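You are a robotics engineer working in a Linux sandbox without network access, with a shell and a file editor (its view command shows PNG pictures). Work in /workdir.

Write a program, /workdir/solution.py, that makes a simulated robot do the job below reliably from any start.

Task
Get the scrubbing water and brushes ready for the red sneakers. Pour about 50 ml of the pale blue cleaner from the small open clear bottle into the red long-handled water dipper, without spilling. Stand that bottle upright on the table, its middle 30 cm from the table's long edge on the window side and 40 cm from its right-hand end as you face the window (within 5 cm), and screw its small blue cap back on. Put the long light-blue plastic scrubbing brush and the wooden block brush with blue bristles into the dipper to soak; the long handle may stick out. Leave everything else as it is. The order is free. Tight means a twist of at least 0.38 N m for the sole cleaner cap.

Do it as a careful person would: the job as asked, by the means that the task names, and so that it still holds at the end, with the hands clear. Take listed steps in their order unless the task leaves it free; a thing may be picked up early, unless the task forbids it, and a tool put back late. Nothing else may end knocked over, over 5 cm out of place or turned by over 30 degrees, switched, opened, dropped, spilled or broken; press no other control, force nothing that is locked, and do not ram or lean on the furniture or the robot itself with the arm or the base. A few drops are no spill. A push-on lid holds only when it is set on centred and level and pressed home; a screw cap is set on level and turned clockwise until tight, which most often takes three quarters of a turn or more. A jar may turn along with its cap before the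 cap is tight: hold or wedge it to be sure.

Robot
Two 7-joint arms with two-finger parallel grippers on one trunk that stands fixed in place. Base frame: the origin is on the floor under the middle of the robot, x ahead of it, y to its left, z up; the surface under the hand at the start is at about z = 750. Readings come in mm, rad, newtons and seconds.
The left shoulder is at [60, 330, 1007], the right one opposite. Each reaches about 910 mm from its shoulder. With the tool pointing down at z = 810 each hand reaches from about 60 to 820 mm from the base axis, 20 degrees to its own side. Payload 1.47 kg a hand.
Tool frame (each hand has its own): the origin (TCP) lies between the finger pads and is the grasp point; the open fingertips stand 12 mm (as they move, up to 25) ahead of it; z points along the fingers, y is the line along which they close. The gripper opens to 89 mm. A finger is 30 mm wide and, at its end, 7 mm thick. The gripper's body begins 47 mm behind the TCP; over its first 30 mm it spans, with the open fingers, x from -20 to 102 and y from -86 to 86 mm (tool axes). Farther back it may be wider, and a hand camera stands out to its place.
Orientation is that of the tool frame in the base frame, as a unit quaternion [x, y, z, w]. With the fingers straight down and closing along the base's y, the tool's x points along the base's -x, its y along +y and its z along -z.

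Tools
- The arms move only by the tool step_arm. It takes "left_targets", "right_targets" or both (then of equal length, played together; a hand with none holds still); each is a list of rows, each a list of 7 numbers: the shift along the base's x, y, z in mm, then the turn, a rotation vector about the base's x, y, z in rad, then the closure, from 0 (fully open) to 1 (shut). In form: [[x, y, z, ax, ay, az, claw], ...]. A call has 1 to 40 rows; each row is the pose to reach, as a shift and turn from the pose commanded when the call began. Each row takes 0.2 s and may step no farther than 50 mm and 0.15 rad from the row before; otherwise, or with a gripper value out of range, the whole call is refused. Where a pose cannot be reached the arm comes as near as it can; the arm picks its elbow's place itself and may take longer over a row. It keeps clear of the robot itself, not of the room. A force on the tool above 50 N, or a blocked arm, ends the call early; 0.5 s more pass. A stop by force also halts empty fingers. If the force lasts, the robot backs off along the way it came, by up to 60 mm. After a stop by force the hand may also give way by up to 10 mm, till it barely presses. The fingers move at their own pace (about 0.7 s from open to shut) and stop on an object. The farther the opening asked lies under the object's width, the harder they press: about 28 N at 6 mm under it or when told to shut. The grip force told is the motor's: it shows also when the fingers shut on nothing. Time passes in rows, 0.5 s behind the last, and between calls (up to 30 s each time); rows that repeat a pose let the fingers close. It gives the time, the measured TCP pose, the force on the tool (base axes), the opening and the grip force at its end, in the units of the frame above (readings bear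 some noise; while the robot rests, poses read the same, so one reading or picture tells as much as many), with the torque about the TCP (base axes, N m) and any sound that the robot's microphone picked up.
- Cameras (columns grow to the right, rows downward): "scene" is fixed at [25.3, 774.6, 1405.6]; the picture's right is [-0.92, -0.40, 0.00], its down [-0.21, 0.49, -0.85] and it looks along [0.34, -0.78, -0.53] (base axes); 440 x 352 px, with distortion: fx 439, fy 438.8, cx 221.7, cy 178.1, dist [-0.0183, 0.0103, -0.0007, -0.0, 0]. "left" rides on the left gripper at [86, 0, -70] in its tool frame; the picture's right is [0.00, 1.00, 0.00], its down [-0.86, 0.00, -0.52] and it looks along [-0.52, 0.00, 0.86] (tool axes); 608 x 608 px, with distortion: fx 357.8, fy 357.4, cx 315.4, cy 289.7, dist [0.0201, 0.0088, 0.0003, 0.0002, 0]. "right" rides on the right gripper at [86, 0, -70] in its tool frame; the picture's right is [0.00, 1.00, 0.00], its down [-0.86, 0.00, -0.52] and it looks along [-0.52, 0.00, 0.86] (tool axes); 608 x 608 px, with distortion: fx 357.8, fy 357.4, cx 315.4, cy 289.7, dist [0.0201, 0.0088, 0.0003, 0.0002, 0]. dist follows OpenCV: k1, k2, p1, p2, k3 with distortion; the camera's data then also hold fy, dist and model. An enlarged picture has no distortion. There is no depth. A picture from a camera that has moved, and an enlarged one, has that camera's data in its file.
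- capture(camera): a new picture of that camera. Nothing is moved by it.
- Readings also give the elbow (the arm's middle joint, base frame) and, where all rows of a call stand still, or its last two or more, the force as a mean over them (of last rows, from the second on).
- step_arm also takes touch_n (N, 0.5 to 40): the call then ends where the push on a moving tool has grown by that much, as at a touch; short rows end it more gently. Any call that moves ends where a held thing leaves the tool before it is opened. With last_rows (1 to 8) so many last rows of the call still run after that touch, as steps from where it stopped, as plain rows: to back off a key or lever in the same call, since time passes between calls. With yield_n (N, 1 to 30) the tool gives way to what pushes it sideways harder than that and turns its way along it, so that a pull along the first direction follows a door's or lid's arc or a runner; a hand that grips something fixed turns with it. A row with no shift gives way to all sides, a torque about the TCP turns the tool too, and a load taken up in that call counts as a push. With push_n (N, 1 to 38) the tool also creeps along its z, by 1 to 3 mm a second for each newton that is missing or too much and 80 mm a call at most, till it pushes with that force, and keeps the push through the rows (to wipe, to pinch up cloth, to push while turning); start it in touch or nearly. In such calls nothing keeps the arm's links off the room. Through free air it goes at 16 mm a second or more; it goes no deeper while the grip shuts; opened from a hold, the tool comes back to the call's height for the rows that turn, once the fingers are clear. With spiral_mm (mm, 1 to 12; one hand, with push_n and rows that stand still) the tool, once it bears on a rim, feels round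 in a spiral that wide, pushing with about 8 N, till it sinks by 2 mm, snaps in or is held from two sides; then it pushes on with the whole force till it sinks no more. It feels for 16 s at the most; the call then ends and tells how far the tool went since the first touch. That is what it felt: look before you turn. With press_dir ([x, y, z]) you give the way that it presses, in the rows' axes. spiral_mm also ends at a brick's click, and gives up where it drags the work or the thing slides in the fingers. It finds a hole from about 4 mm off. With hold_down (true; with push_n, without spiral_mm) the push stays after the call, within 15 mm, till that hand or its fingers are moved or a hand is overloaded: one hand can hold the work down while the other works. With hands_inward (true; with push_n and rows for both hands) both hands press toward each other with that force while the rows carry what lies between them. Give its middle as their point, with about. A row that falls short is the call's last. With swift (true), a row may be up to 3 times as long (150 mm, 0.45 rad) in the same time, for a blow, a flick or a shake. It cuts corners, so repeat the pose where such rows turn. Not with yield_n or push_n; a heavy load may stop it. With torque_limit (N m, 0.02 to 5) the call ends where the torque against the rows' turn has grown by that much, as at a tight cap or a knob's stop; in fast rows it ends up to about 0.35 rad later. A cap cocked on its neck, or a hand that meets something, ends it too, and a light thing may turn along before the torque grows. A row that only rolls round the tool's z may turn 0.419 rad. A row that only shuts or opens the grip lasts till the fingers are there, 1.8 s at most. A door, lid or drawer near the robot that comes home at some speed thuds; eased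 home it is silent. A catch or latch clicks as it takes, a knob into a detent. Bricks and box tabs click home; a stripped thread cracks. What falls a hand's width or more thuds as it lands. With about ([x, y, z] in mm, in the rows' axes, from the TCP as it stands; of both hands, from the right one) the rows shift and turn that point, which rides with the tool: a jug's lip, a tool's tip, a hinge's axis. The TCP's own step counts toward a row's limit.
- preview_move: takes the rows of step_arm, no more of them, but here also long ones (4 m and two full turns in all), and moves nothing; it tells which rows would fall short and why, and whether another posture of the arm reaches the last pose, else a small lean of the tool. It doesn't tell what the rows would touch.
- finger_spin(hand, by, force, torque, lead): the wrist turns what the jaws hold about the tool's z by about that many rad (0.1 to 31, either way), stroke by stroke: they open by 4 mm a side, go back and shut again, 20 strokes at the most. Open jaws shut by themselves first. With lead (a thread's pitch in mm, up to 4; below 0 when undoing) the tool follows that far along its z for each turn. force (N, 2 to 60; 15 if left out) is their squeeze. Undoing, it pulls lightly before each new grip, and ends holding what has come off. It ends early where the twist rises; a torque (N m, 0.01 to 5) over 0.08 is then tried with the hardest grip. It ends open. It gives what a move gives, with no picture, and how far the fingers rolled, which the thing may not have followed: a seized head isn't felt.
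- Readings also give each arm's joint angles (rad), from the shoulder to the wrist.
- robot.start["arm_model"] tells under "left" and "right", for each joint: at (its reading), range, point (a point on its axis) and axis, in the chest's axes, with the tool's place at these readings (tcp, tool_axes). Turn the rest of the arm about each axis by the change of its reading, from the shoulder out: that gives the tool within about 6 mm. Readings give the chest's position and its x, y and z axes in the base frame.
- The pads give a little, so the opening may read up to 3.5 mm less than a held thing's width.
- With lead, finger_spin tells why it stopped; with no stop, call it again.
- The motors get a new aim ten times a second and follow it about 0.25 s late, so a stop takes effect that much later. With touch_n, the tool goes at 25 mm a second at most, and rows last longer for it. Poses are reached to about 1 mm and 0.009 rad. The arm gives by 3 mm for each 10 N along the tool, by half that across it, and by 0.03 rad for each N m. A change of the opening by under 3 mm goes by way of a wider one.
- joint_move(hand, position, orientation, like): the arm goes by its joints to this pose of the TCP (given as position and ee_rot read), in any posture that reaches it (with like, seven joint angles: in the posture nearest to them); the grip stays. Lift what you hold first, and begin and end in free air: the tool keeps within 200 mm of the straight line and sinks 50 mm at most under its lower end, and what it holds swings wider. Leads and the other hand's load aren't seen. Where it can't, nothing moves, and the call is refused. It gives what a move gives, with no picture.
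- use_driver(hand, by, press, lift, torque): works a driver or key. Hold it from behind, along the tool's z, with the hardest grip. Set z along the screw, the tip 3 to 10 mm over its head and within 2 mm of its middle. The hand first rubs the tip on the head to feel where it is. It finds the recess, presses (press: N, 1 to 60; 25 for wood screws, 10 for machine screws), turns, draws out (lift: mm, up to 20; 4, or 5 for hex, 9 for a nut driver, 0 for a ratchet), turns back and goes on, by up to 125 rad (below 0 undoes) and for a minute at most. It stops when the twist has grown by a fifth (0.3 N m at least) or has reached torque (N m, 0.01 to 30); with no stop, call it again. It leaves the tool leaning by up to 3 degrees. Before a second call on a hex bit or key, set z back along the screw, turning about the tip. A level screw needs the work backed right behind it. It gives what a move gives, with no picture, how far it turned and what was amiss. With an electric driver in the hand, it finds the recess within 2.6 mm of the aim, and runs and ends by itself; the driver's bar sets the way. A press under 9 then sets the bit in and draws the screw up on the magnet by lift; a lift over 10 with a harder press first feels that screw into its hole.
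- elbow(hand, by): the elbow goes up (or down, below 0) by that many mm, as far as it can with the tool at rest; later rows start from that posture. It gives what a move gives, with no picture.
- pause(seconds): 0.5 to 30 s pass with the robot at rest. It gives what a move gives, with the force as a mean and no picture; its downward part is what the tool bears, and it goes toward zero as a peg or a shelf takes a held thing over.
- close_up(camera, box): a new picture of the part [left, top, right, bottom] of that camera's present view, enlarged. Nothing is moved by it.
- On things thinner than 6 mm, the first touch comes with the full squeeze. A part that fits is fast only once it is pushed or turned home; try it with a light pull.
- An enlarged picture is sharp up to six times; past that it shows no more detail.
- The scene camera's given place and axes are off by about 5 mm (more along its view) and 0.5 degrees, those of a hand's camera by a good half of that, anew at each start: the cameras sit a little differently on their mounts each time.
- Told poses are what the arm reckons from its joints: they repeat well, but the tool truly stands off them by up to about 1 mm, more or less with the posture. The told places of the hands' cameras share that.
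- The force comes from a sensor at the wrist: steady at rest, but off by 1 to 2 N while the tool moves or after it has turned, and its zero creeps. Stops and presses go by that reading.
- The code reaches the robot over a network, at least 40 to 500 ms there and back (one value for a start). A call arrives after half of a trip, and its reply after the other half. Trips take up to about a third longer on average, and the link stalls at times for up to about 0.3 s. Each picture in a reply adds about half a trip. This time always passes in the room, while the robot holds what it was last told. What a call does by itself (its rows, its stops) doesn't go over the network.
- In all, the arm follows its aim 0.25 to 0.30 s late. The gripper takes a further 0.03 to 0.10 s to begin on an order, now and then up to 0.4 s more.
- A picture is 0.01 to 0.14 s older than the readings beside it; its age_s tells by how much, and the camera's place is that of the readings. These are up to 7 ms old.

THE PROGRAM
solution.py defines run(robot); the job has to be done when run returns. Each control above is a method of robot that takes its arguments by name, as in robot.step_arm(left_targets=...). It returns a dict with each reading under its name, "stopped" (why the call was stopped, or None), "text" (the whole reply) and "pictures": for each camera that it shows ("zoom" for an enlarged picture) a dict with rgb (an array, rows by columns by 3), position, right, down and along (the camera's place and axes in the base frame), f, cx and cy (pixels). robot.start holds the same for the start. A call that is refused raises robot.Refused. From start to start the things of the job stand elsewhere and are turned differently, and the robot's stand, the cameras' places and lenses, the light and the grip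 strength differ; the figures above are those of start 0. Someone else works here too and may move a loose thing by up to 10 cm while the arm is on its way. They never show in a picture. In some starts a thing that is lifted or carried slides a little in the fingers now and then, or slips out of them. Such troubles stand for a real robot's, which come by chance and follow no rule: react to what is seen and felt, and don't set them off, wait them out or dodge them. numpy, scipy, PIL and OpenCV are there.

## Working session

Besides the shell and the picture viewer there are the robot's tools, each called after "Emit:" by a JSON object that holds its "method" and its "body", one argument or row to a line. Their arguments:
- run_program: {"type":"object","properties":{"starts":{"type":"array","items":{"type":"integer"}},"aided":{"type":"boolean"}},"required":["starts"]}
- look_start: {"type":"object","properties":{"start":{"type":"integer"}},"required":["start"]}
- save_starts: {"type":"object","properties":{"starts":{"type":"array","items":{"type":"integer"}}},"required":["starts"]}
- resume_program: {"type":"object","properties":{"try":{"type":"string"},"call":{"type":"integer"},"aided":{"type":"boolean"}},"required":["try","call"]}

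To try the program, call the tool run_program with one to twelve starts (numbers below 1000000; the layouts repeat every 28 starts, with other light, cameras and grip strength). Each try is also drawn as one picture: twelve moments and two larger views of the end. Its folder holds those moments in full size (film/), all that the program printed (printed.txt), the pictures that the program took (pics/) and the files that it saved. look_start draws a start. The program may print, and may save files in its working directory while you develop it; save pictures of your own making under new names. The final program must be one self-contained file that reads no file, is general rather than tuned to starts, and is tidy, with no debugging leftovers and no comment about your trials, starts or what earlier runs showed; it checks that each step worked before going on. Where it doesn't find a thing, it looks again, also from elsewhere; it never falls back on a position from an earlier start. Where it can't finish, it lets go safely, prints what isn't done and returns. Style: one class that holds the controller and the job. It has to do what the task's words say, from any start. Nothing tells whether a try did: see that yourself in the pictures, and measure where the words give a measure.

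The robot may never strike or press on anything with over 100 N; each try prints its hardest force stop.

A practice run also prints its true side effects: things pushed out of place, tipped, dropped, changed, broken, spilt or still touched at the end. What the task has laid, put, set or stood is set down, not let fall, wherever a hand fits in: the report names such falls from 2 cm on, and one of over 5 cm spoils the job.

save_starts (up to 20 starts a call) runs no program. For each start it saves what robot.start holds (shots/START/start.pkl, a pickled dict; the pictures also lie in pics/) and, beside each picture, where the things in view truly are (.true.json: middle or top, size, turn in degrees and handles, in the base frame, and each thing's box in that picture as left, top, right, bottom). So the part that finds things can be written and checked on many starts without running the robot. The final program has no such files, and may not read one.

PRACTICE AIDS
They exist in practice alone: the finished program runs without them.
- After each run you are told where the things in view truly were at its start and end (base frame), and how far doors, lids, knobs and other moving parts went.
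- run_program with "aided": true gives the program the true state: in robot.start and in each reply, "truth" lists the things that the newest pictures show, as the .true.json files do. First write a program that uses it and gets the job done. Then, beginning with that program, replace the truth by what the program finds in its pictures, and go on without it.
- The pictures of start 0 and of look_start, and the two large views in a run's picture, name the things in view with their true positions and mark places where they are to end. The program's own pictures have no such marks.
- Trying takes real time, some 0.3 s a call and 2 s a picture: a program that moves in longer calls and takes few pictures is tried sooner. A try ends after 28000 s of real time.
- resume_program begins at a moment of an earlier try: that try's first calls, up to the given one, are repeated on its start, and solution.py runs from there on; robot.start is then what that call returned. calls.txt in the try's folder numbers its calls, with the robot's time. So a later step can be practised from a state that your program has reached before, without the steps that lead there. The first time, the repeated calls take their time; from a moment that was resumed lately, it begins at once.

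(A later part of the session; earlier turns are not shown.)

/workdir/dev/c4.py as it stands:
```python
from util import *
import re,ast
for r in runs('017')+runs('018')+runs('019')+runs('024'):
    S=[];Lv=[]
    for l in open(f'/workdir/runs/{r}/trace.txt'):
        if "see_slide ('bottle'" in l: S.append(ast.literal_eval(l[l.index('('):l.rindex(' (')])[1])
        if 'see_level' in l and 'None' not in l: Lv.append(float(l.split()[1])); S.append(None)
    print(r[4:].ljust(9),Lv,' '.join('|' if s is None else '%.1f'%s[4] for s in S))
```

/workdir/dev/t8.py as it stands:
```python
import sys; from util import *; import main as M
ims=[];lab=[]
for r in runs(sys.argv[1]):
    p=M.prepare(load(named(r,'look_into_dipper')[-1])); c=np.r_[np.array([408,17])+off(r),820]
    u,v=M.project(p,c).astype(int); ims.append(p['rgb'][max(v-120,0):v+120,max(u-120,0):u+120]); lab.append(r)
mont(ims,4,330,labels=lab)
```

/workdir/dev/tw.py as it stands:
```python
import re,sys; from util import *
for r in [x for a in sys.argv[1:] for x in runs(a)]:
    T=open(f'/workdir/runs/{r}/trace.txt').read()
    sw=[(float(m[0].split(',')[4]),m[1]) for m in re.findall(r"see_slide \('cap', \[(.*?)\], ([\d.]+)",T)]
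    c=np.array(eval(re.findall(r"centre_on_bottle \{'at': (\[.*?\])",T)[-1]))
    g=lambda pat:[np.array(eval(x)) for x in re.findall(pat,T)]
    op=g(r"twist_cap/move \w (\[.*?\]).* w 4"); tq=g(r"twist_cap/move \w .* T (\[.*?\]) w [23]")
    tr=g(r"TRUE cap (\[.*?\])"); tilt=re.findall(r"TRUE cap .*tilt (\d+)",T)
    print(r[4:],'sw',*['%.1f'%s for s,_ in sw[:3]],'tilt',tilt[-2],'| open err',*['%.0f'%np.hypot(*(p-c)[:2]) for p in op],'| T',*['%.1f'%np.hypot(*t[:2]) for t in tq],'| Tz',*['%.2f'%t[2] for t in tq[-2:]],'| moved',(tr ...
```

Emit:
{"method": "run_program", "body": {
  "starts": [103,105,14,112,113,114,115,116,117,118]
}}

```text
start 103: the program ran to its end; ended at 338 s after 171 calls; force stops 0; side effects: none; picture: runs/029_start103/film.png
truly, at the start (base frame, mm): sole cleaner bottle middle [582.0, -157.0, 808.0], turned -43.0 degrees; red water dipper middle [318.0, -41.0, 812.0], turned -125.0 degrees; right table top top [556.0, -380.0, 750.0], turned -90.0 degrees; blue scrubbing brush middle [339.0, 197.0, 765.0], turned -111.0 degrees; blue-bristled block brush middle [245.0, 120.0, 771.0], turned -90.0 degrees; soap pump middle [449.0, 102.0, 912.0], slid to -0.0 (shut 0.0, open 10.0); pump top middle [448.0, 106.0, 823.0], turned -90.0 degrees; white spray cap middle [539.0, 68.0, 867.0], turned -102.0 degrees; white cleaner spray button middle [542.0, 111.0, 856.0], slid to -0.0 (shut 0.0, open 4.0); clear spray cap middle [542.0, 111.0, 848.0], turned -90.0 degrees; soap pump bottle middle [448.0, 106.0, 813.0], turned -90.0 degrees; phone middle [346.0, -352.0, 755.0], turned -95.0 degrees; sole cleaner cap middle [470.0, -230.0, 757.0], turned -90.0 degrees; waterproofing spray can middle [539.0, 68.0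, 805.0], turned -102.0 degrees; white cleaner spray middle [542.0, 111.0, 798.0], turned -90.0 degrees
truly, at the end (base frame, mm): sole cleaner bottle middle [611.0, -214.0, 808.0], turned -52.0 degrees; red water dipper middle [320.0, -42.0, 812.0], turned -124.0 degrees; right table top top [556.0, -380.0, 750.0], turned -90.0 degrees; blue scrubbing brush middle [314.0, 37.0, 873.0], turned 123.0 degrees; blue-bristled block brush middle [368.0, 29.0, 820.0], turned 143.0 degrees; soap pump middle [449.0, 102.0, 912.0], slid to -0.0 (shut 0.0, open 10.0); pump top middle [448.0, 106.0, 823.0], turned -90.0 degrees; glass jar middle [615.0, -415.0, 836.0], turned -90.0 degrees; small spray bottle trigger middle [789.0, -521.0, 930.0], turned to -0.0 degrees (shut 0.0, open 20.0); sole cleaner cap middle [611.0, -214.0, 862.0], turned -166.0 degrees; white spray cap middle [539.0, 68.0, 867.0], turned -102.0 degrees; soap pump bottle middle [448.0, 106.0, 813.0], turned -90.0 degrees; white cleaner spray button middle [542.0, 111.0, 856.0], slid to -0.0 (shut 0.0, open 4.0); clear spray cap middle [542.0, 111.0, 848.0], turned -90.0 degrees; waterproofing spray can middle [539.0, 68.0, 805.0], turned -102.0 degrees; white cleaner spray middle [542.0, 111.0, 798.0], turned -90.0 degrees
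truly, parts that move: soap pump slides from 0 (shut) to 10 (open) mm: -0 at the start, -0 to -0 on the way, -0 at the end; white cleaner spray button slides from 0 (shut) to 4 (open) mm: -0 at the start, -0 to -0 on the way, -0 at the end; small spray bottle trigger turns from 0 (shut) to 20 (open) degrees: -0 at the start, -0 to -0 on the way, -0 at the end
Poured about 57 ml of the cleaner.
The cap is tight after 353 degrees.
The block brush is in the dipper.
The long brush is in the dipper.
The job is done.

start 105: the program ran to its end; ended at 272 s after 162 calls; force stops 0; side effects: none; picture: runs/029_start105/film.png
truly, at the start (base frame, mm): sole cleaner bottle middle [557.0, -54.0, 808.0], turned 68.0 degrees; red water dipper middle [318.0, 9.0, 812.0], turned -125.0 degrees; right table top top [556.0, -330.0, 750.0], turned -90.0 degrees; blue scrubbing brush middle [339.0, 247.0, 765.0], turned -111.0 degrees; blue-bristled block brush middle [245.0, 170.0, 771.0], turned -90.0 degrees; soap pump middle [449.0, 152.0, 912.0], slid to -0.0 (shut 0.0, open 10.0); pump top middle [448.0, 156.0, 823.0], turned -90.0 degrees; white spray cap middle [539.0, 118.0, 867.0], turned -102.0 degrees; white cleaner spray button middle [542.0, 161.0, 856.0], slid to -0.0 (shut 0.0, open 4.0); clear spray cap middle [542.0, 161.0, 848.0], turned -90.0 degrees; soap pump bottle middle [448.0, 156.0, 813.0], turned -90.0 degrees; waterproofing spray can middle [539.0, 118.0, 805.0], turned -102.0 degrees; sole cleaner cap middle [470.0, -180.0, 757.0], turned -90.0 degrees; white cleaner spray middle [542.0, 161.0, 798.0], turned -90.0 degrees; right red sneaker middle [485.0, 403.0, 801.0], turned -41.0 degrees; phone middle [346.0,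 -302.0, 755.0], turned -95.0 degrees
truly, at the end (base frame, mm): sole cleaner bottle middle [609.0, -166.0, 808.0], turned 47.0 degrees; red water dipper middle [318.0, 9.0, 812.0], turned -125.0 degrees; right table top top [556.0, -330.0, 750.0], turned -90.0 degrees; blue scrubbing brush middle [321.0, 92.0, 871.0], turned 114.0 degrees; blue-bristled block brush middle [368.0, 79.0, 821.0], turned 141.0 degrees; soap pump middle [449.0, 152.0, 912.0], slid to -0.0 (shut 0.0, open 10.0); pump top middle [448.0, 156.0, 823.0], turned -90.0 degrees; glass jar middle [615.0, -365.0, 836.0], turned -90.0 degrees; small spray bottle trigger middle [789.0, -471.0, 930.0], turned to -0.0 degrees (shut 0.0, open 20.0); sole cleaner cap middle [609.0, -166.0, 862.0], turned -180.0 degrees; white spray cap middle [539.0, 118.0, 867.0], turned -102.0 degrees; soap pump bottle middle [448.0, 156.0, 813.0], turned -90.0 degrees; white cleaner spray button middle [542.0, 161.0, 856.0], slid to -0.0 (shut 0.0, open 4.0); clear spray cap middle [542.0, 161.0, 848.0], turned -90.0 degrees; waterproofing spray can middle [539.0, 118.0, 805.0], turned -102.0 degrees; white cleaner spray middle [542.0, 161.0, 798.0], turned -90.0 degrees
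truly, parts that move: soap pump slides from 0 (shut) to 10 (open) mm: -0 at the start, -0 to -0 on the way, -0 at the end; white cleaner spray button slides from 0 (shut) to 4 (open) mm: -0 at the start, -0 to -0 on the way, -0 at the end; small spray bottle trigger turns from 0 (shut) to 20 (open) degrees: -0 at the start, -0 to -0 on the way, -0 at the end
Poured about 48 ml of the cleaner.
The cap is tight after 352 degrees.
The block brush is in the dipper.
The long brush is in the dipper.
The job is done.

start 14: the program ran to its end; ended at 294 s after 180 calls; force stops 0; side effects: none; picture: runs/029_start14/film.png
truly, at the start (base frame, mm): sole cleaner bottle middle [679.0, -137.0, 808.0], turned 71.0 degrees; red water dipper middle [318.0, -41.0, 812.0], turned -125.0 degrees; right table top top [556.0, -380.0, 750.0], turned -90.0 degrees; blue scrubbing brush middle [339.0, 197.0, 765.0], turned -111.0 degrees; blue-bristled block brush middle [245.0, 120.0, 771.0], turned -90.0 degrees; soap pump middle [449.0, 102.0, 912.0], slid to -0.0 (shut 0.0, open 10.0); pump top middle [448.0, 106.0, 823.0], turned -90.0 degrees; white spray cap middle [539.0, 68.0, 867.0], turned -102.0 degrees; white cleaner spray button middle [542.0, 111.0, 856.0], slid to -0.0 (shut 0.0, open 4.0); clear spray cap middle [542.0, 111.0, 848.0], turned -90.0 degrees; soap pump bottle middle [448.0, 106.0, 813.0], turned -90.0 degrees; waterproofing spray can middle [539.0, 68.0, 805.0], turned -102.0 degrees; white cleaner spray middle [542.0, 111.0, 798.0], turned -90.0 degrees
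truly, at the end (base frame, mm): sole cleaner bottle middle [605.0, -217.0, 808.0], turned 67.0 degrees; red water dipper middle [318.0, -41.0, 812.0], turned -125.0 degrees; right table top top [556.0, -380.0, 750.0], turned -90.0 degrees; blue scrubbing brush middle [315.0, 37.0, 872.0], turned 125.0 degrees; blue-bristled block brush middle [367.0, 29.0, 820.0], turned 141.0 degrees; soap pump middle [449.0, 102.0, 912.0], slid to -0.0 (shut 0.0, open 10.0); pump top middle [448.0, 106.0, 823.0], turned -90.0 degrees; glass jar middle [615.0, -415.0, 836.0], turned -90.0 degrees; sole cleaner cap middle [605.0, -217.0, 862.0], turned -166.0 degrees; small spray bottle trigger middle [790.0, -521.0, 930.0], turned to -0.0 degrees (shut 0.0, open 20.0); white spray cap middle [539.0, 68.0, 867.0], turned -102.0 degrees; soap pump bottle middle [448.0, 106.0, 813.0], turned -90.0 degrees; white cleaner spray button middle [542.0, 111.0, 856.0], slid to -0.0 (shut 0.0, open 4.0); clear spray cap middle [542.0, 111.0, 848.0], turned -90.0 degrees; waterproofing spray can middle [539.0, 68.0, 805.0], turned -102.0 degrees; white cleaner spray middle [542.0, 111.0, 798.0], turned -90.0 degrees
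truly, parts that move: soap pump slides from 0 (shut) to 10 (open) mm: -0 at the start, -0 to -0 on the way, -0 at the end; white cleaner spray button slides from 0 (shut) to 4 (open) mm: -0 at the start, -0 to -0 on the way, -0 at the end; small spray bottle trigger turns from 0 (shut) to 20 (open) degrees: -0 at the start, -0 to -0 on the way, -0 at the end
Poured about 53 ml of the cleaner.
The cap is tight after 353 degrees.
The block brush is in the dipper.
The long brush is in the dipper.
The job is done.

start 112: the program ran to its end; ended at 307 s after 180 calls; force stops 0; side effects: none; picture: runs/029_start112/film.png
truly, at the start (base frame, mm): sole cleaner bottle middle [637.0, -106.0, 808.0], turned 133.0 degrees; red water dipper middle [368.0, -41.0, 812.0], turned -125.0 degrees; right table top top [606.0, -380.0, 750.0], turned -90.0 degrees; blue scrubbing brush middle [389.0, 197.0, 765.0], turned -111.0 degrees; blue-bristled block brush middle [295.0, 120.0, 771.0], turned -90.0 degrees; soap pump middle [499.0, 102.0, 912.0], slid to -0.0 (shut 0.0, open 10.0); pump top middle [498.0, 106.0, 823.0], turned -90.0 degrees; soap pump bottle middle [498.0, 106.0, 813.0], turned -90.0 degrees; white spray cap middle [589.0, 68.0, 867.0], turned -102.0 degrees; white cleaner spray button middle [592.0, 111.0, 856.0], slid to -0.0 (shut 0.0, open 4.0); clear spray cap middle [592.0, 111.0, 848.0], turned -90.0 degrees; right red sneaker middle [535.0, 353.0, 801.0], turned -41.0 degrees; waterproofing spray can middle [589.0, 68.0, 805.0], turned -102.0 degrees; white cleaner spray middle [592.0, 111.0, 798.0], turned -90.0 degrees; sole cleaner cap middle [520.0, -230.0, 757.0], turned -90.0 degrees; phone middle [396.0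, -352.0, 755.0], turned -95.0 degrees
truly, at the end (base frame, mm): sole cleaner bottle middle [655.0, -211.0, 808.0], turned 105.0 degrees; red water dipper middle [368.0, -41.0, 812.0], turned -125.0 degrees; right table top top [606.0, -380.0, 750.0], turned -90.0 degrees; blue scrubbing brush middle [362.0, 32.0, 873.0], turned 130.0 degrees; blue-bristled block brush middle [417.0, 29.0, 821.0], turned 146.0 degrees; soap pump middle [499.0, 102.0, 912.0], slid to -0.0 (shut 0.0, open 10.0); pump top middle [498.0, 106.0, 823.0], turned -90.0 degrees; glass jar middle [665.0, -415.0, 836.0], turned -90.0 degrees; sole cleaner cap middle [655.0, -211.0, 862.0], turned -163.0 degrees; small spray bottle trigger middle [839.0, -521.0, 930.0], turned to -0.0 degrees (shut 0.0, open 20.0); white spray cap middle [589.0, 68.0, 867.0], turned -102.0 degrees; soap pump bottle middle [498.0, 106.0, 813.0], turned -90.0 degrees; white cleaner spray button middle [592.0, 111.0, 856.0], slid to -0.0 (shut 0.0, open 4.0); clear spray cap middle [592.0, 111.0, 848.0], turned -90.0 degrees; waterproofing spray can middle [589.0, 68.0, 805.0], turned -102.0 degrees; white cleaner spray middle [592.0, 111.0, 798.0], turned -90.0 degrees
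truly, parts that move: soap pump slides from 0 (shut) to 10 (open) mm: -0 at the start, -0 to -0 on the way, -0 at the end; white cleaner spray button slides from 0 (shut) to 4 (open) mm: -0 at the start, -0 to -0 on the way, -0 at the end; small spray bottle trigger turns from 0 (shut) to 20 (open) degrees: -0 at the start, -0 to -0 on the way, -0 at the end
Poured about 51 ml of the cleaner.
The cap is tight after 351 degrees.
The block brush is in the dipper.
The long brush is in the dipper.
The job is done.

start 113: the program ran to its end; ended at 284 s after 162 calls; force stops 0; side effects: none; picture: runs/029_start113/film.png
truly, at the start (base frame, mm): sole cleaner bottle middle [509.0, -139.0, 808.0], turned 142.0 degrees; red water dipper middle [318.0, -41.0, 812.0], turned -125.0 degrees; right table top top [556.0, -380.0, 750.0], turned -90.0 degrees; blue scrubbing brush middle [339.0, 197.0, 765.0], turned -111.0 degrees; blue-bristled block brush middle [245.0, 120.0, 771.0], turned -90.0 degrees; soap pump middle [449.0, 102.0, 912.0], slid to -0.0 (shut 0.0, open 10.0); pump top middle [448.0, 106.0, 823.0], turned -90.0 degrees; white spray cap middle [539.0, 68.0, 867.0], turned -102.0 degrees; white cleaner spray button middle [542.0, 111.0, 856.0], slid to -0.0 (shut 0.0, open 4.0); clear spray cap middle [542.0, 111.0, 848.0], turned -90.0 degrees; soap pump bottle middle [448.0, 106.0, 813.0], turned -90.0 degrees; waterproofing spray can middle [539.0, 68.0, 805.0], turned -102.0 degrees; white cleaner spray middle [542.0, 111.0, 798.0], turned -90.0 degrees; right red sneaker middle [485.0, 353.0, 801.0], turned -41.0 degrees; sole cleaner cap middle [470.0, -230.0, 757.0], turned -90.0 degrees; phone middle [346.0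, -352.0, 755.0], turned -95.0 degrees
truly, at the end (base frame, mm): sole cleaner bottle middle [605.0, -216.0, 808.0], turned 97.0 degrees; red water dipper middle [318.0, -41.0, 812.0], turned -125.0 degrees; right table top top [556.0, -380.0, 750.0], turned -90.0 degrees; blue scrubbing brush middle [323.0, 35.0, 869.0], turned 130.0 degrees; blue-bristled block brush middle [364.0, 34.0, 817.0], turned 159.0 degrees; soap pump middle [449.0, 102.0, 912.0], slid to -0.0 (shut 0.0, open 10.0); pump top middle [448.0, 106.0, 823.0], turned -90.0 degrees; glass jar middle [615.0, -415.0, 836.0], turned -90.0 degrees; sole cleaner cap middle [605.0, -216.0, 862.0], turned -169.0 degrees; small spray bottle trigger middle [789.0, -521.0, 930.0], turned to -0.0 degrees (shut 0.0, open 20.0); white spray cap middle [539.0, 68.0, 867.0], turned -102.0 degrees; soap pump bottle middle [448.0, 106.0, 813.0], turned -90.0 degrees; white cleaner spray button middle [542.0, 111.0, 856.0], slid to -0.0 (shut 0.0, open 4.0); clear spray cap middle [542.0, 111.0, 848.0], turned -90.0 degrees; waterproofing spray can middle [539.0, 68.0, 805.0], turned -102.0 degrees; white cleaner spray middle [542.0, 111.0, 798.0], turned -90.0 degrees
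truly, parts that move: soap pump slides from 0 (shut) to 10 (open) mm: -0 at the start, -0 to -0 on the way, -0 at the end; white cleaner spray button slides from 0 (shut) to 4 (open) mm: -0 at the start, -0 to -0 on the way, -0 at the end; small spray bottle trigger turns from 0 (shut) to 20 (open) degrees: -0 at the start, -0 to -0 on the way, -0 at the end
Poured about 50 ml of the cleaner.
The cap is tight after 353 degrees.
The block brush is in the dipper.
The long brush is in the dipper.
The job is done.

start 114: the program ran to its end; ended at 267 s after 162 calls; force stops 0; side effects: none; picture: runs/029_start114/film.png
truly, at the start (base frame, mm): sole cleaner bottle middle [640.0, -82.0, 808.0], turned 104.0 degrees; red water dipper middle [368.0, 9.0, 812.0], turned -125.0 degrees; right table top top [606.0, -330.0, 750.0], turned -90.0 degrees; blue scrubbing brush middle [389.0, 247.0, 765.0], turned -111.0 degrees; blue-bristled block brush middle [295.0, 170.0, 771.0], turned -90.0 degrees; soap pump middle [499.0, 152.0, 912.0], slid to -0.0 (shut 0.0, open 10.0); pump top middle [498.0, 156.0, 823.0], turned -90.0 degrees; white spray cap middle [589.0, 118.0, 867.0], turned -102.0 degrees; soap pump bottle middle [498.0, 156.0, 813.0], turned -90.0 degrees; white cleaner spray button middle [592.0, 161.0, 856.0], slid to -0.0 (shut 0.0, open 4.0); clear spray cap middle [592.0, 161.0, 848.0], turned -90.0 degrees
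truly, at the end (base frame, mm): sole cleaner bottle middle [651.0, -170.0, 808.0], turned 94.0 degrees; red water dipper middle [368.0, 9.0, 812.0], turned -125.0 degrees; right table top top [606.0, -330.0, 750.0], turned -90.0 degrees; blue scrubbing brush middle [371.0, 82.0, 868.0], turned 137.0 degrees; blue-bristled block brush middle [418.0, 86.0, 817.0], turned 151.0 degrees; soap pump middle [499.0, 152.0, 912.0], slid to -0.0 (shut 0.0, open 10.0); pump top middle [498.0, 156.0, 823.0], turned -90.0 degrees; glass jar middle [665.0, -365.0, 836.0], turned -90.0 degrees; sole cleaner cap middle [651.0, -170.0, 862.0], turned -178.0 degrees; small spray bottle trigger middle [839.0, -471.0, 930.0], turned to -0.0 degrees (shut 0.0, open 20.0); white spray cap middle [589.0, 118.0, 867.0], turned -102.0 degrees; soap pump bottle middle [498.0, 156.0, 813.0], turned -90.0 degrees; white cleaner spray button middle [592.0, 161.0, 856.0], slid to -0.0 (shut 0.0, open 4.0); clear spray cap middle [592.0, 161.0, 848.0], turned -90.0 degrees; waterproofing spray can middle [589.0, 118.0, 805.0], turned -102.0 degrees; white cleaner spray middle [592.0, 161.0, 798.0], turned -90.0 degrees
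truly, parts that move: soap pump slides from 0 (shut) to 10 (open) mm: -0 at the start, -0 to -0 on the way, -0 at the end; white cleaner spray button slides from 0 (shut) to 4 (open) mm: -0 at the start, -0 to -0 on the way, -0 at the end; small spray bottle trigger turns from 0 (shut) to 20 (open) degrees: -0 at the start, -0 to -0 on the way, -0 at the end
Poured about 49 ml of the cleaner.
The cap is tight after 353 degrees.
The block brush is in the dipper.
The long brush is in the dipper.
The job is done.

start 115: the program ran to its end; ended at 266 s after 162 calls; force stops 0; side effects: none; picture: runs/029_start115/film.png
truly, at the start (base frame, mm): sole cleaner bottle middle [570.0, -102.0, 808.0], turned 153.0 degrees; red water dipper middle [318.0, 9.0, 812.0], turned -125.0 degrees; right table top top [556.0, -330.0, 750.0], turned -90.0 degrees; blue scrubbing brush middle [339.0, 247.0, 765.0], turned -111.0 degrees; blue-bristled block brush middle [245.0, 170.0, 771.0], turned -90.0 degrees; soap pump middle [449.0, 152.0, 912.0], slid to -0.0 (shut 0.0, open 10.0); pump top middle [448.0, 156.0, 823.0], turned -90.0 degrees; white spray cap middle [539.0, 118.0, 867.0], turned -102.0 degrees; white cleaner spray button middle [542.0, 161.0, 856.0], slid to -0.0 (shut 0.0, open 4.0); clear spray cap middle [542.0, 161.0, 848.0], turned -90.0 degrees; sole cleaner cap middle [470.0, -180.0, 757.0], turned -90.0 degrees; soap pump bottle middle [448.0, 156.0, 813.0], turned -90.0 degrees; phone middle [346.0, -302.0, 755.0], turned -95.0 degrees; waterproofing spray can middle [539.0, 118.0, 805.0], turned -102.0 degrees; white cleaner spray middle [542.0, 161.0, 798.0], turned -90.0 degrees; glass jar middle [615.0, -365.0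, 836.0], turned -90.0 degrees
truly, at the end (base frame, mm): sole cleaner bottle middle [610.0, -165.0, 808.0], turned 134.0 degrees; red water dipper middle [318.0, 9.0, 812.0], turned -125.0 degrees; right table top top [556.0, -330.0, 750.0], turned -90.0 degrees; blue scrubbing brush middle [320.0, 82.0, 869.0], turned 133.0 degrees; blue-bristled block brush middle [368.0, 84.0, 817.0], turned 148.0 degrees; soap pump middle [449.0, 152.0, 912.0], slid to -0.0 (shut 0.0, open 10.0); pump top middle [448.0, 156.0, 823.0], turned -90.0 degrees; glass jar middle [615.0, -365.0, 836.0], turned -90.0 degrees; small spray bottle trigger middle [789.0, -471.0, 930.0], turned to -0.0 degrees (shut 0.0, open 20.0); sole cleaner cap middle [610.0, -165.0, 862.0], turned 178.0 degrees; white spray cap middle [539.0, 118.0, 867.0], turned -102.0 degrees; soap pump bottle middle [448.0, 156.0, 813.0], turned -90.0 degrees; white cleaner spray button middle [542.0, 161.0, 856.0], slid to -0.0 (shut 0.0, open 4.0); clear spray cap middle [542.0, 161.0, 848.0], turned -90.0 degrees; waterproofing spray can middle [539.0, 118.0, 805.0], turned -102.0 degrees; white cleaner spray middle [542.0, 161.0, 798.0], turned -90.0 degrees
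truly, parts that move: soap pump slides from 0 (shut) to 10 (open) mm: -0 at the start, -0 to -0 on the way, -0 at the end; white cleaner spray button slides from 0 (shut) to 4 (open) mm: -0 at the start, -0 to -0 on the way, -0 at the end; small spray bottle trigger turns from 0 (shut) to 20 (open) degrees: -0 at the start, -0 to -0 on the way, -0 at the end
Poured about 51 ml of the cleaner.
The cap is tight after 353 degrees.
The block brush is in the dipper.
The long brush is in the dipper.
The job is done.

start 116: the program ran to its end; ended at 296 s after 162 calls; force stops 0; side effects: none; picture: runs/029_start116/film.png
truly, at the start (base frame, mm): sole cleaner bottle middle [638.0, -64.0, 808.0], turned -115.0 degrees; red water dipper middle [368.0, 9.0, 812.0], turned -125.0 degrees; right table top top [606.0, -330.0, 750.0], turned -90.0 degrees; blue scrubbing brush middle [389.0, 247.0, 765.0], turned -111.0 degrees; blue-bristled block brush middle [295.0, 170.0, 771.0], turned -90.0 degrees; soap pump middle [499.0, 152.0, 912.0], slid to -0.0 (shut 0.0, open 10.0); pump top middle [498.0, 156.0, 823.0], turned -90.0 degrees; white spray cap middle [589.0, 118.0, 867.0], turned -102.0 degrees; soap pump bottle middle [498.0, 156.0, 813.0], turned -90.0 degrees; white cleaner spray button middle [592.0, 161.0, 856.0], slid to -0.0 (shut 0.0, open 4.0); clear spray cap middle [592.0, 161.0, 848.0], turned -90.0 degrees; waterproofing spray can middle [589.0, 118.0, 805.0], turned -102.0 degrees; white cleaner spray middle [592.0, 161.0, 798.0], turned -90.0 degrees; sole cleaner cap middle [520.0, -180.0, 757.0], turned -90.0 degrees; phone middle [396.0, -302.0, 755.0], turned -95.0 degrees; right red sneaker middle [535.0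, 403.0, 801.0], turned -41.0 degrees
truly, at the end (base frame, mm): sole cleaner bottle middle [659.0, -166.0, 808.0], turned -140.0 degrees; red water dipper middle [368.0, 9.0, 812.0], turned -125.0 degrees; right table top top [606.0, -330.0, 750.0], turned -90.0 degrees; blue scrubbing brush middle [370.0, 82.0, 869.0], turned 133.0 degrees; blue-bristled block brush middle [415.0, 84.0, 818.0], turned 157.0 degrees; soap pump middle [499.0, 152.0, 912.0], slid to -0.0 (shut 0.0, open 10.0); pump top middle [498.0, 156.0, 823.0], turned -90.0 degrees; glass jar middle [665.0, -365.0, 836.0], turned -90.0 degrees; small spray bottle trigger middle [839.0, -471.0, 930.0], turned to -0.0 degrees (shut 0.0, open 20.0); sole cleaner cap middle [659.0, -166.0, 862.0], turned -174.0 degrees; white spray cap middle [589.0, 118.0, 867.0], turned -102.0 degrees; soap pump bottle middle [498.0, 156.0, 813.0], turned -90.0 degrees; white cleaner spray button middle [592.0, 161.0, 856.0], slid to -0.0 (shut 0.0, open 4.0); clear spray cap middle [592.0, 161.0, 848.0], turned -90.0 degrees; waterproofing spray can middle [589.0, 118.0, 805.0], turned -102.0 degrees; white cleaner spray middle [592.0, 161.0, 798.0], turned -90.0 degrees
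truly, parts that move: soap pump slides from 0 (shut) to 10 (open) mm: -0 at the start, -0 to -0 on the way, -0 at the end; white cleaner spray button slides from 0 (shut) to 4 (open) mm: -0 at the start, -0 to -0 on the way, -0 at the end; small spray bottle trigger turns from 0 (shut) to 20 (open) degrees: -0 at the start, -0 to -0 on the way, -0 at the end
Poured about 49 ml of the cleaner.
The cap is tight after 353 degrees.
The block brush is in the dipper.
The long brush is in the dipper.
The job is done.

start 117: the program ran to its end; ended at 292 s after 162 calls; force stops 0; side effects: none; picture: runs/029_start117/film.png
truly, at the start (base frame, mm): sole cleaner bottle middle [632.0, -69.0, 808.0], turned 128.0 degrees; red water dipper middle [368.0, 9.0, 812.0], turned -125.0 degrees; right table top top [606.0, -330.0, 750.0], turned -90.0 degrees; blue scrubbing brush middle [389.0, 247.0, 765.0], turned -111.0 degrees; blue-bristled block brush middle [295.0, 170.0, 771.0], turned -90.0 degrees; soap pump middle [499.0, 152.0, 912.0], slid to -0.0 (shut 0.0, open 10.0); pump top middle [498.0, 156.0, 823.0], turned -90.0 degrees; white spray cap middle [589.0, 118.0, 867.0], turned -102.0 degrees; soap pump bottle middle [498.0, 156.0, 813.0], turned -90.0 degrees; white cleaner spray button middle [592.0, 161.0, 856.0], slid to -0.0 (shut 0.0, open 4.0); clear spray cap middle [592.0, 161.0, 848.0], turned -90.0 degrees; waterproofing spray can middle [589.0, 118.0, 805.0], turned -102.0 degrees; white cleaner spray middle [592.0, 161.0, 798.0], turned -90.0 degrees
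truly, at the end (base frame, mm): sole cleaner bottle middle [670.0, -169.0, 808.0], turned 109.0 degrees; red water dipper middle [368.0, 9.0, 812.0], turned -125.0 degrees; right table top top [606.0, -330.0, 750.0], turned -90.0 degrees; blue scrubbing brush middle [370.0, 72.0, 867.0], turned 153.0 degrees; blue-bristled block brush middle [418.0, 92.0, 820.0], turned -16.0 degrees; soap pump middle [499.0, 152.0, 912.0], slid to -0.0 (shut 0.0, open 10.0); pump top middle [498.0, 156.0, 823.0], turned -90.0 degrees; glass jar middle [665.0, -365.0, 836.0], turned -90.0 degrees; small spray bottle trigger middle [839.0, -471.0, 930.0], turned to -0.0 degrees (shut 0.0, open 20.0); sole cleaner cap middle [670.0, -169.0, 862.0], turned -179.0 degrees; white spray cap middle [589.0, 118.0, 867.0], turned -102.0 degrees; soap pump bottle middle [498.0, 156.0, 813.0], turned -90.0 degrees; white cleaner spray button middle [592.0, 161.0, 856.0], slid to -0.0 (shut 0.0, open 4.0); clear spray cap middle [592.0, 161.0, 848.0], turned -90.0 degrees; waterproofing spray can middle [589.0, 118.0, 805.0], turned -102.0 degrees; small spray bottle middle [850.0, -500.0, 862.0], turned -70.0 degrees
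truly, parts that move: soap pump slides from 0 (shut) to 10 (open) mm: -0 at the start, -0 to -0 on the way, -0 at the end; white cleaner spray button slides from 0 (shut) to 4 (open) mm: -0 at the start, -0 to -0 on the way, -0 at the end; small spray bottle trigger turns from 0 (shut) to 20 (open) degrees: -0 at the start, -0 to -0 on the way, -0 at the end
Poured about 50 ml of the cleaner.
The cap is tight after 353 degrees.
The block brush is in the dipper.
The long brush is in the dipper.
The job is done.

start 118: the program ran to its end; ended at 328 s after 171 calls; force stops 0; side effects: none; picture: runs/029_start118/film.png
truly, at the start (base frame, mm): sole cleaner bottle middle [571.0, -190.0, 808.0], turned 136.0 degrees; red water dipper middle [318.0, -91.0, 812.0], turned -125.0 degrees; right table top top [556.0, -430.0, 750.0], turned -90.0 degrees; blue scrubbing brush middle [339.0, 147.0, 765.0], turned -111.0 degrees; blue-bristled block brush middle [245.0, 70.0, 771.0], turned -90.0 degrees; soap pump middle [449.0, 52.0, 912.0], slid to -0.0 (shut 0.0, open 10.0); white spray cap middle [539.0, 18.0, 867.0], turned -102.0 degrees; pump top middle [448.0, 56.0, 823.0], turned -90.0 degrees; white cleaner spray button middle [542.0, 61.0, 856.0], slid to -0.0 (shut 0.0, open 4.0); clear spray cap middle [542.0, 61.0, 848.0], turned -90.0 degrees; soap pump bottle middle [448.0, 56.0, 813.0], turned -90.0 degrees; waterproofing spray can middle [539.0, 18.0, 805.0], turned -102.0 degrees; white cleaner spray middle [542.0, 61.0, 798.0], turned -90.0 degrees; outer lace end middle [661.0, 144.0, 788.0]; right red sneaker middle [485.0, 303.0, 801.0], turned -41.0 degrees; left red sneaker middle [704.0, -44.0, 834.0], turned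 5.0 degrees
truly, at the end (base frame, mm): sole cleaner bottle middle [609.0, -270.0, 808.0], turned 114.0 degrees; red water dipper middle [319.0, -91.0, 812.0], turned -125.0 degrees; right table top top [556.0, -430.0, 750.0], turned -90.0 degrees; blue scrubbing brush middle [324.0, -3.0, 872.0], turned 108.0 degrees; blue-bristled block brush middle [370.0, -25.0, 821.0], turned 129.0 degrees; soap pump middle [449.0, 52.0, 912.0], slid to -0.0 (shut 0.0, open 10.0); pump top middle [448.0, 56.0, 823.0], turned -90.0 degrees; glass jar middle [615.0, -465.0, 836.0], turned -90.0 degrees; small spray bottle trigger middle [789.0, -571.0, 930.0], turned to -0.0 degrees (shut 0.0, open 20.0); sole cleaner cap middle [609.0, -270.0, 862.0], turned -169.0 degrees; white spray cap middle [539.0, 18.0, 867.0], turned -102.0 degrees; soap pump bottle middle [448.0, 56.0, 813.0], turned -90.0 degrees; white cleaner spray button middle [542.0, 61.0, 856.0], slid to -0.0 (shut 0.0, open 4.0); clear spray cap middle [542.0, 61.0, 848.0], turned -90.0 degrees; waterproofing spray can middle [539.0, 18.0, 805.0], turned -102.0 degrees; white cleaner spray middle [542.0, 61.0, 798.0], turned -90.0 degrees
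truly, parts that move: soap pump slides from 0 (shut) to 10 (open) mm: -0 at the start, -0 to -0 on the way, -0 at the end; white cleaner spray button slides from 0 (shut) to 4 (open) mm: -0 at the start, -0 to -0 on the way, -0 at the end; small spray bottle trigger turns from 0 (shut) to 20 (open) degrees: -0 at the start, -0 to -0 on the way, -0 at the end
Poured about 53 ml of the cleaner.
The cap is tight after 351 degrees.
The block brush is in the dipper.
The long brush is in the dipper.
The job is done.
```

```bash
cd /workdir/dev; sed -i "s/for r in runs('017').*:/import sys\nfor r in runs(sys.argv[1]):/" c4.py; python c4.py 029; grep -h "see_slide ('bottle" ../runs/029_start103/trace.txt;  grep -h "see_slide ('bottle" ../runs/029_start118/trace.txt; python tw.py 029; for r in ../runs/029*; do echo -n "${r##*_} "; grep rate_routes $r/trace.txt | sed 's/.*(\[\([0-9.]*\),.*/\1/' | awk '$1>8{printf "%s ",$1}'; grep -c feel_rim\ \\[ $r/trace.txt; done; python t8.py 029
```

```text
start14   [72.5, 72.5, 34.5] | | -0.4 -0.4 -0.3 -1.8 -1.8 -1.8 -1.9 -1.9 |
start103  [73.5, 73.5, 32.5] | | -0.1 -0.1 -0.6 -0.6 5.6 6.6 6.5 6.6 |
start105  [72.5, 72.5, 37.5] | | -0.3 -0.5 -0.3 0.5 0.5 -0.7 -0.8 -0.8 |
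start112  [68.5, 68.5, 32.0] | | -0.5 -0.6 -0.5 -0.7 -0.7 -0.4 -0.4 -0.4 |
start113  [74.0, 74.0, 38.25] | | -0.3 -0.0 -0.4 -0.3 -0.4 -0.1 -0.0 -0.4 |
start114  [73.75, 73.75, 38.5] | | -0.5 -0.4 -0.4 -0.6 -0.6 -0.1 -0.6 -0.2 |
start115  [73.75, 73.75, 37.0] | | -0.4 -0.6 -0.8 -0.8 -0.8 -0.6 -0.2 -0.3 |
start116  [72.25, 72.25, 37.0] | | -0.4 -0.2 -0.0 -0.6 -0.6 -0.3 0.0 0.1 |
start117  [73.0, 73.0, 37.25] | | 0.3 0.2 0.3 0.1 0.0 0.5 0.4 0.3 |
start118  [73.5, 73.5, 35.5] | | -0.3 -0.2 -2.7 -2.6 -3.5 -2.7 -5.7 -5.7 |
     see_slide ('bottle', [0.1, 1.3, 2.4, -0.2, -0.1], 0.79) (0.4s)
     see_slide ('bottle', [0.1, 1.5, 2.1, -0.1, -0.1], 0.81) (0.5s)
     see_slide ('bottle', [-0.3, 0.4, 0.4, 0.0, -0.6], 0.92) (0.4s)
     see_slide ('bottle', [0.1, 0.7, 2.0, -0.2, -0.6], 0.92) (0.0s)
     see_slide ('bottle', [9.4, 0.6, -2.0, 0.1, 5.6], 0.9) (0.1s)
     see_slide ('bottle', [10.5, 1.8, -2.0, -0.0, 6.6], 0.83) (0.4s)
     see_slide ('bottle', [9.8, 1.5, -3.1, 0.0, 6.5], 0.85) (0.4s)
     see_slide ('bottle', [10.0, 1.6, -2.3, -0.0, 6.6], 0.86) (0.1s)
     see_slide ('bottle', [-2.1, -0.1, 2.9, -0.1, -0.3], 0.78) (0.4s)
     see_slide ('bottle', [-1.7, -0.1, 3.4, -0.4, -0.2], 0.75) (0.4s)
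     see_slide ('bottle', [-7.3, -0.1, -7.2, -0.3, -2.7], 0.99) (0.4s)
     see_slide ('bottle', [-5.5, -0.1, -8.1, -0.0, -2.6], 1.0) (0.0s)
     see_slide ('bottle', [-5.0, -0.0, -6.4, 0.6, -3.5], 0.67) (0.4s)
     see_slide ('bottle', [-5.9, 0.1, -8.4, 0.1, -2.7], 0.89) (0.0s)
     see_slide ('bottle', [-4.0, 0.0, -7.0, -0.2, -5.7], 0.88) (0.4s)
     see_slide ('bottle', [-4.0, -0.4, -7.0, -0.4, -5.7], 0.88) (0.1s)
start103 1
start105 0
start112 2
start113 0
start114 0
start115 0
start116 0
start117 0
start118 21.5 1
start14 2Traceback (most recent call last):
  File "/workdir/dev/tw.py", line 9, in <module>
    print(r[4:],'sw',*['%.1f'%s for s,_ in sw[:3]],'tilt',tilt[-2],'| open err',*['%.0f'%np.hypot(*(p-c)[:2]) for p in op],'| T',*['%.1f'%np.hypot(*t[:2]) for t in tq],'| Tz',*['%.2f'%t[2] for t in tq[-2:]],'| moved',(tr[-1]-tr[-2])[:2])
                                                          ~~~~^^^^
IndexError: list index out of range
```

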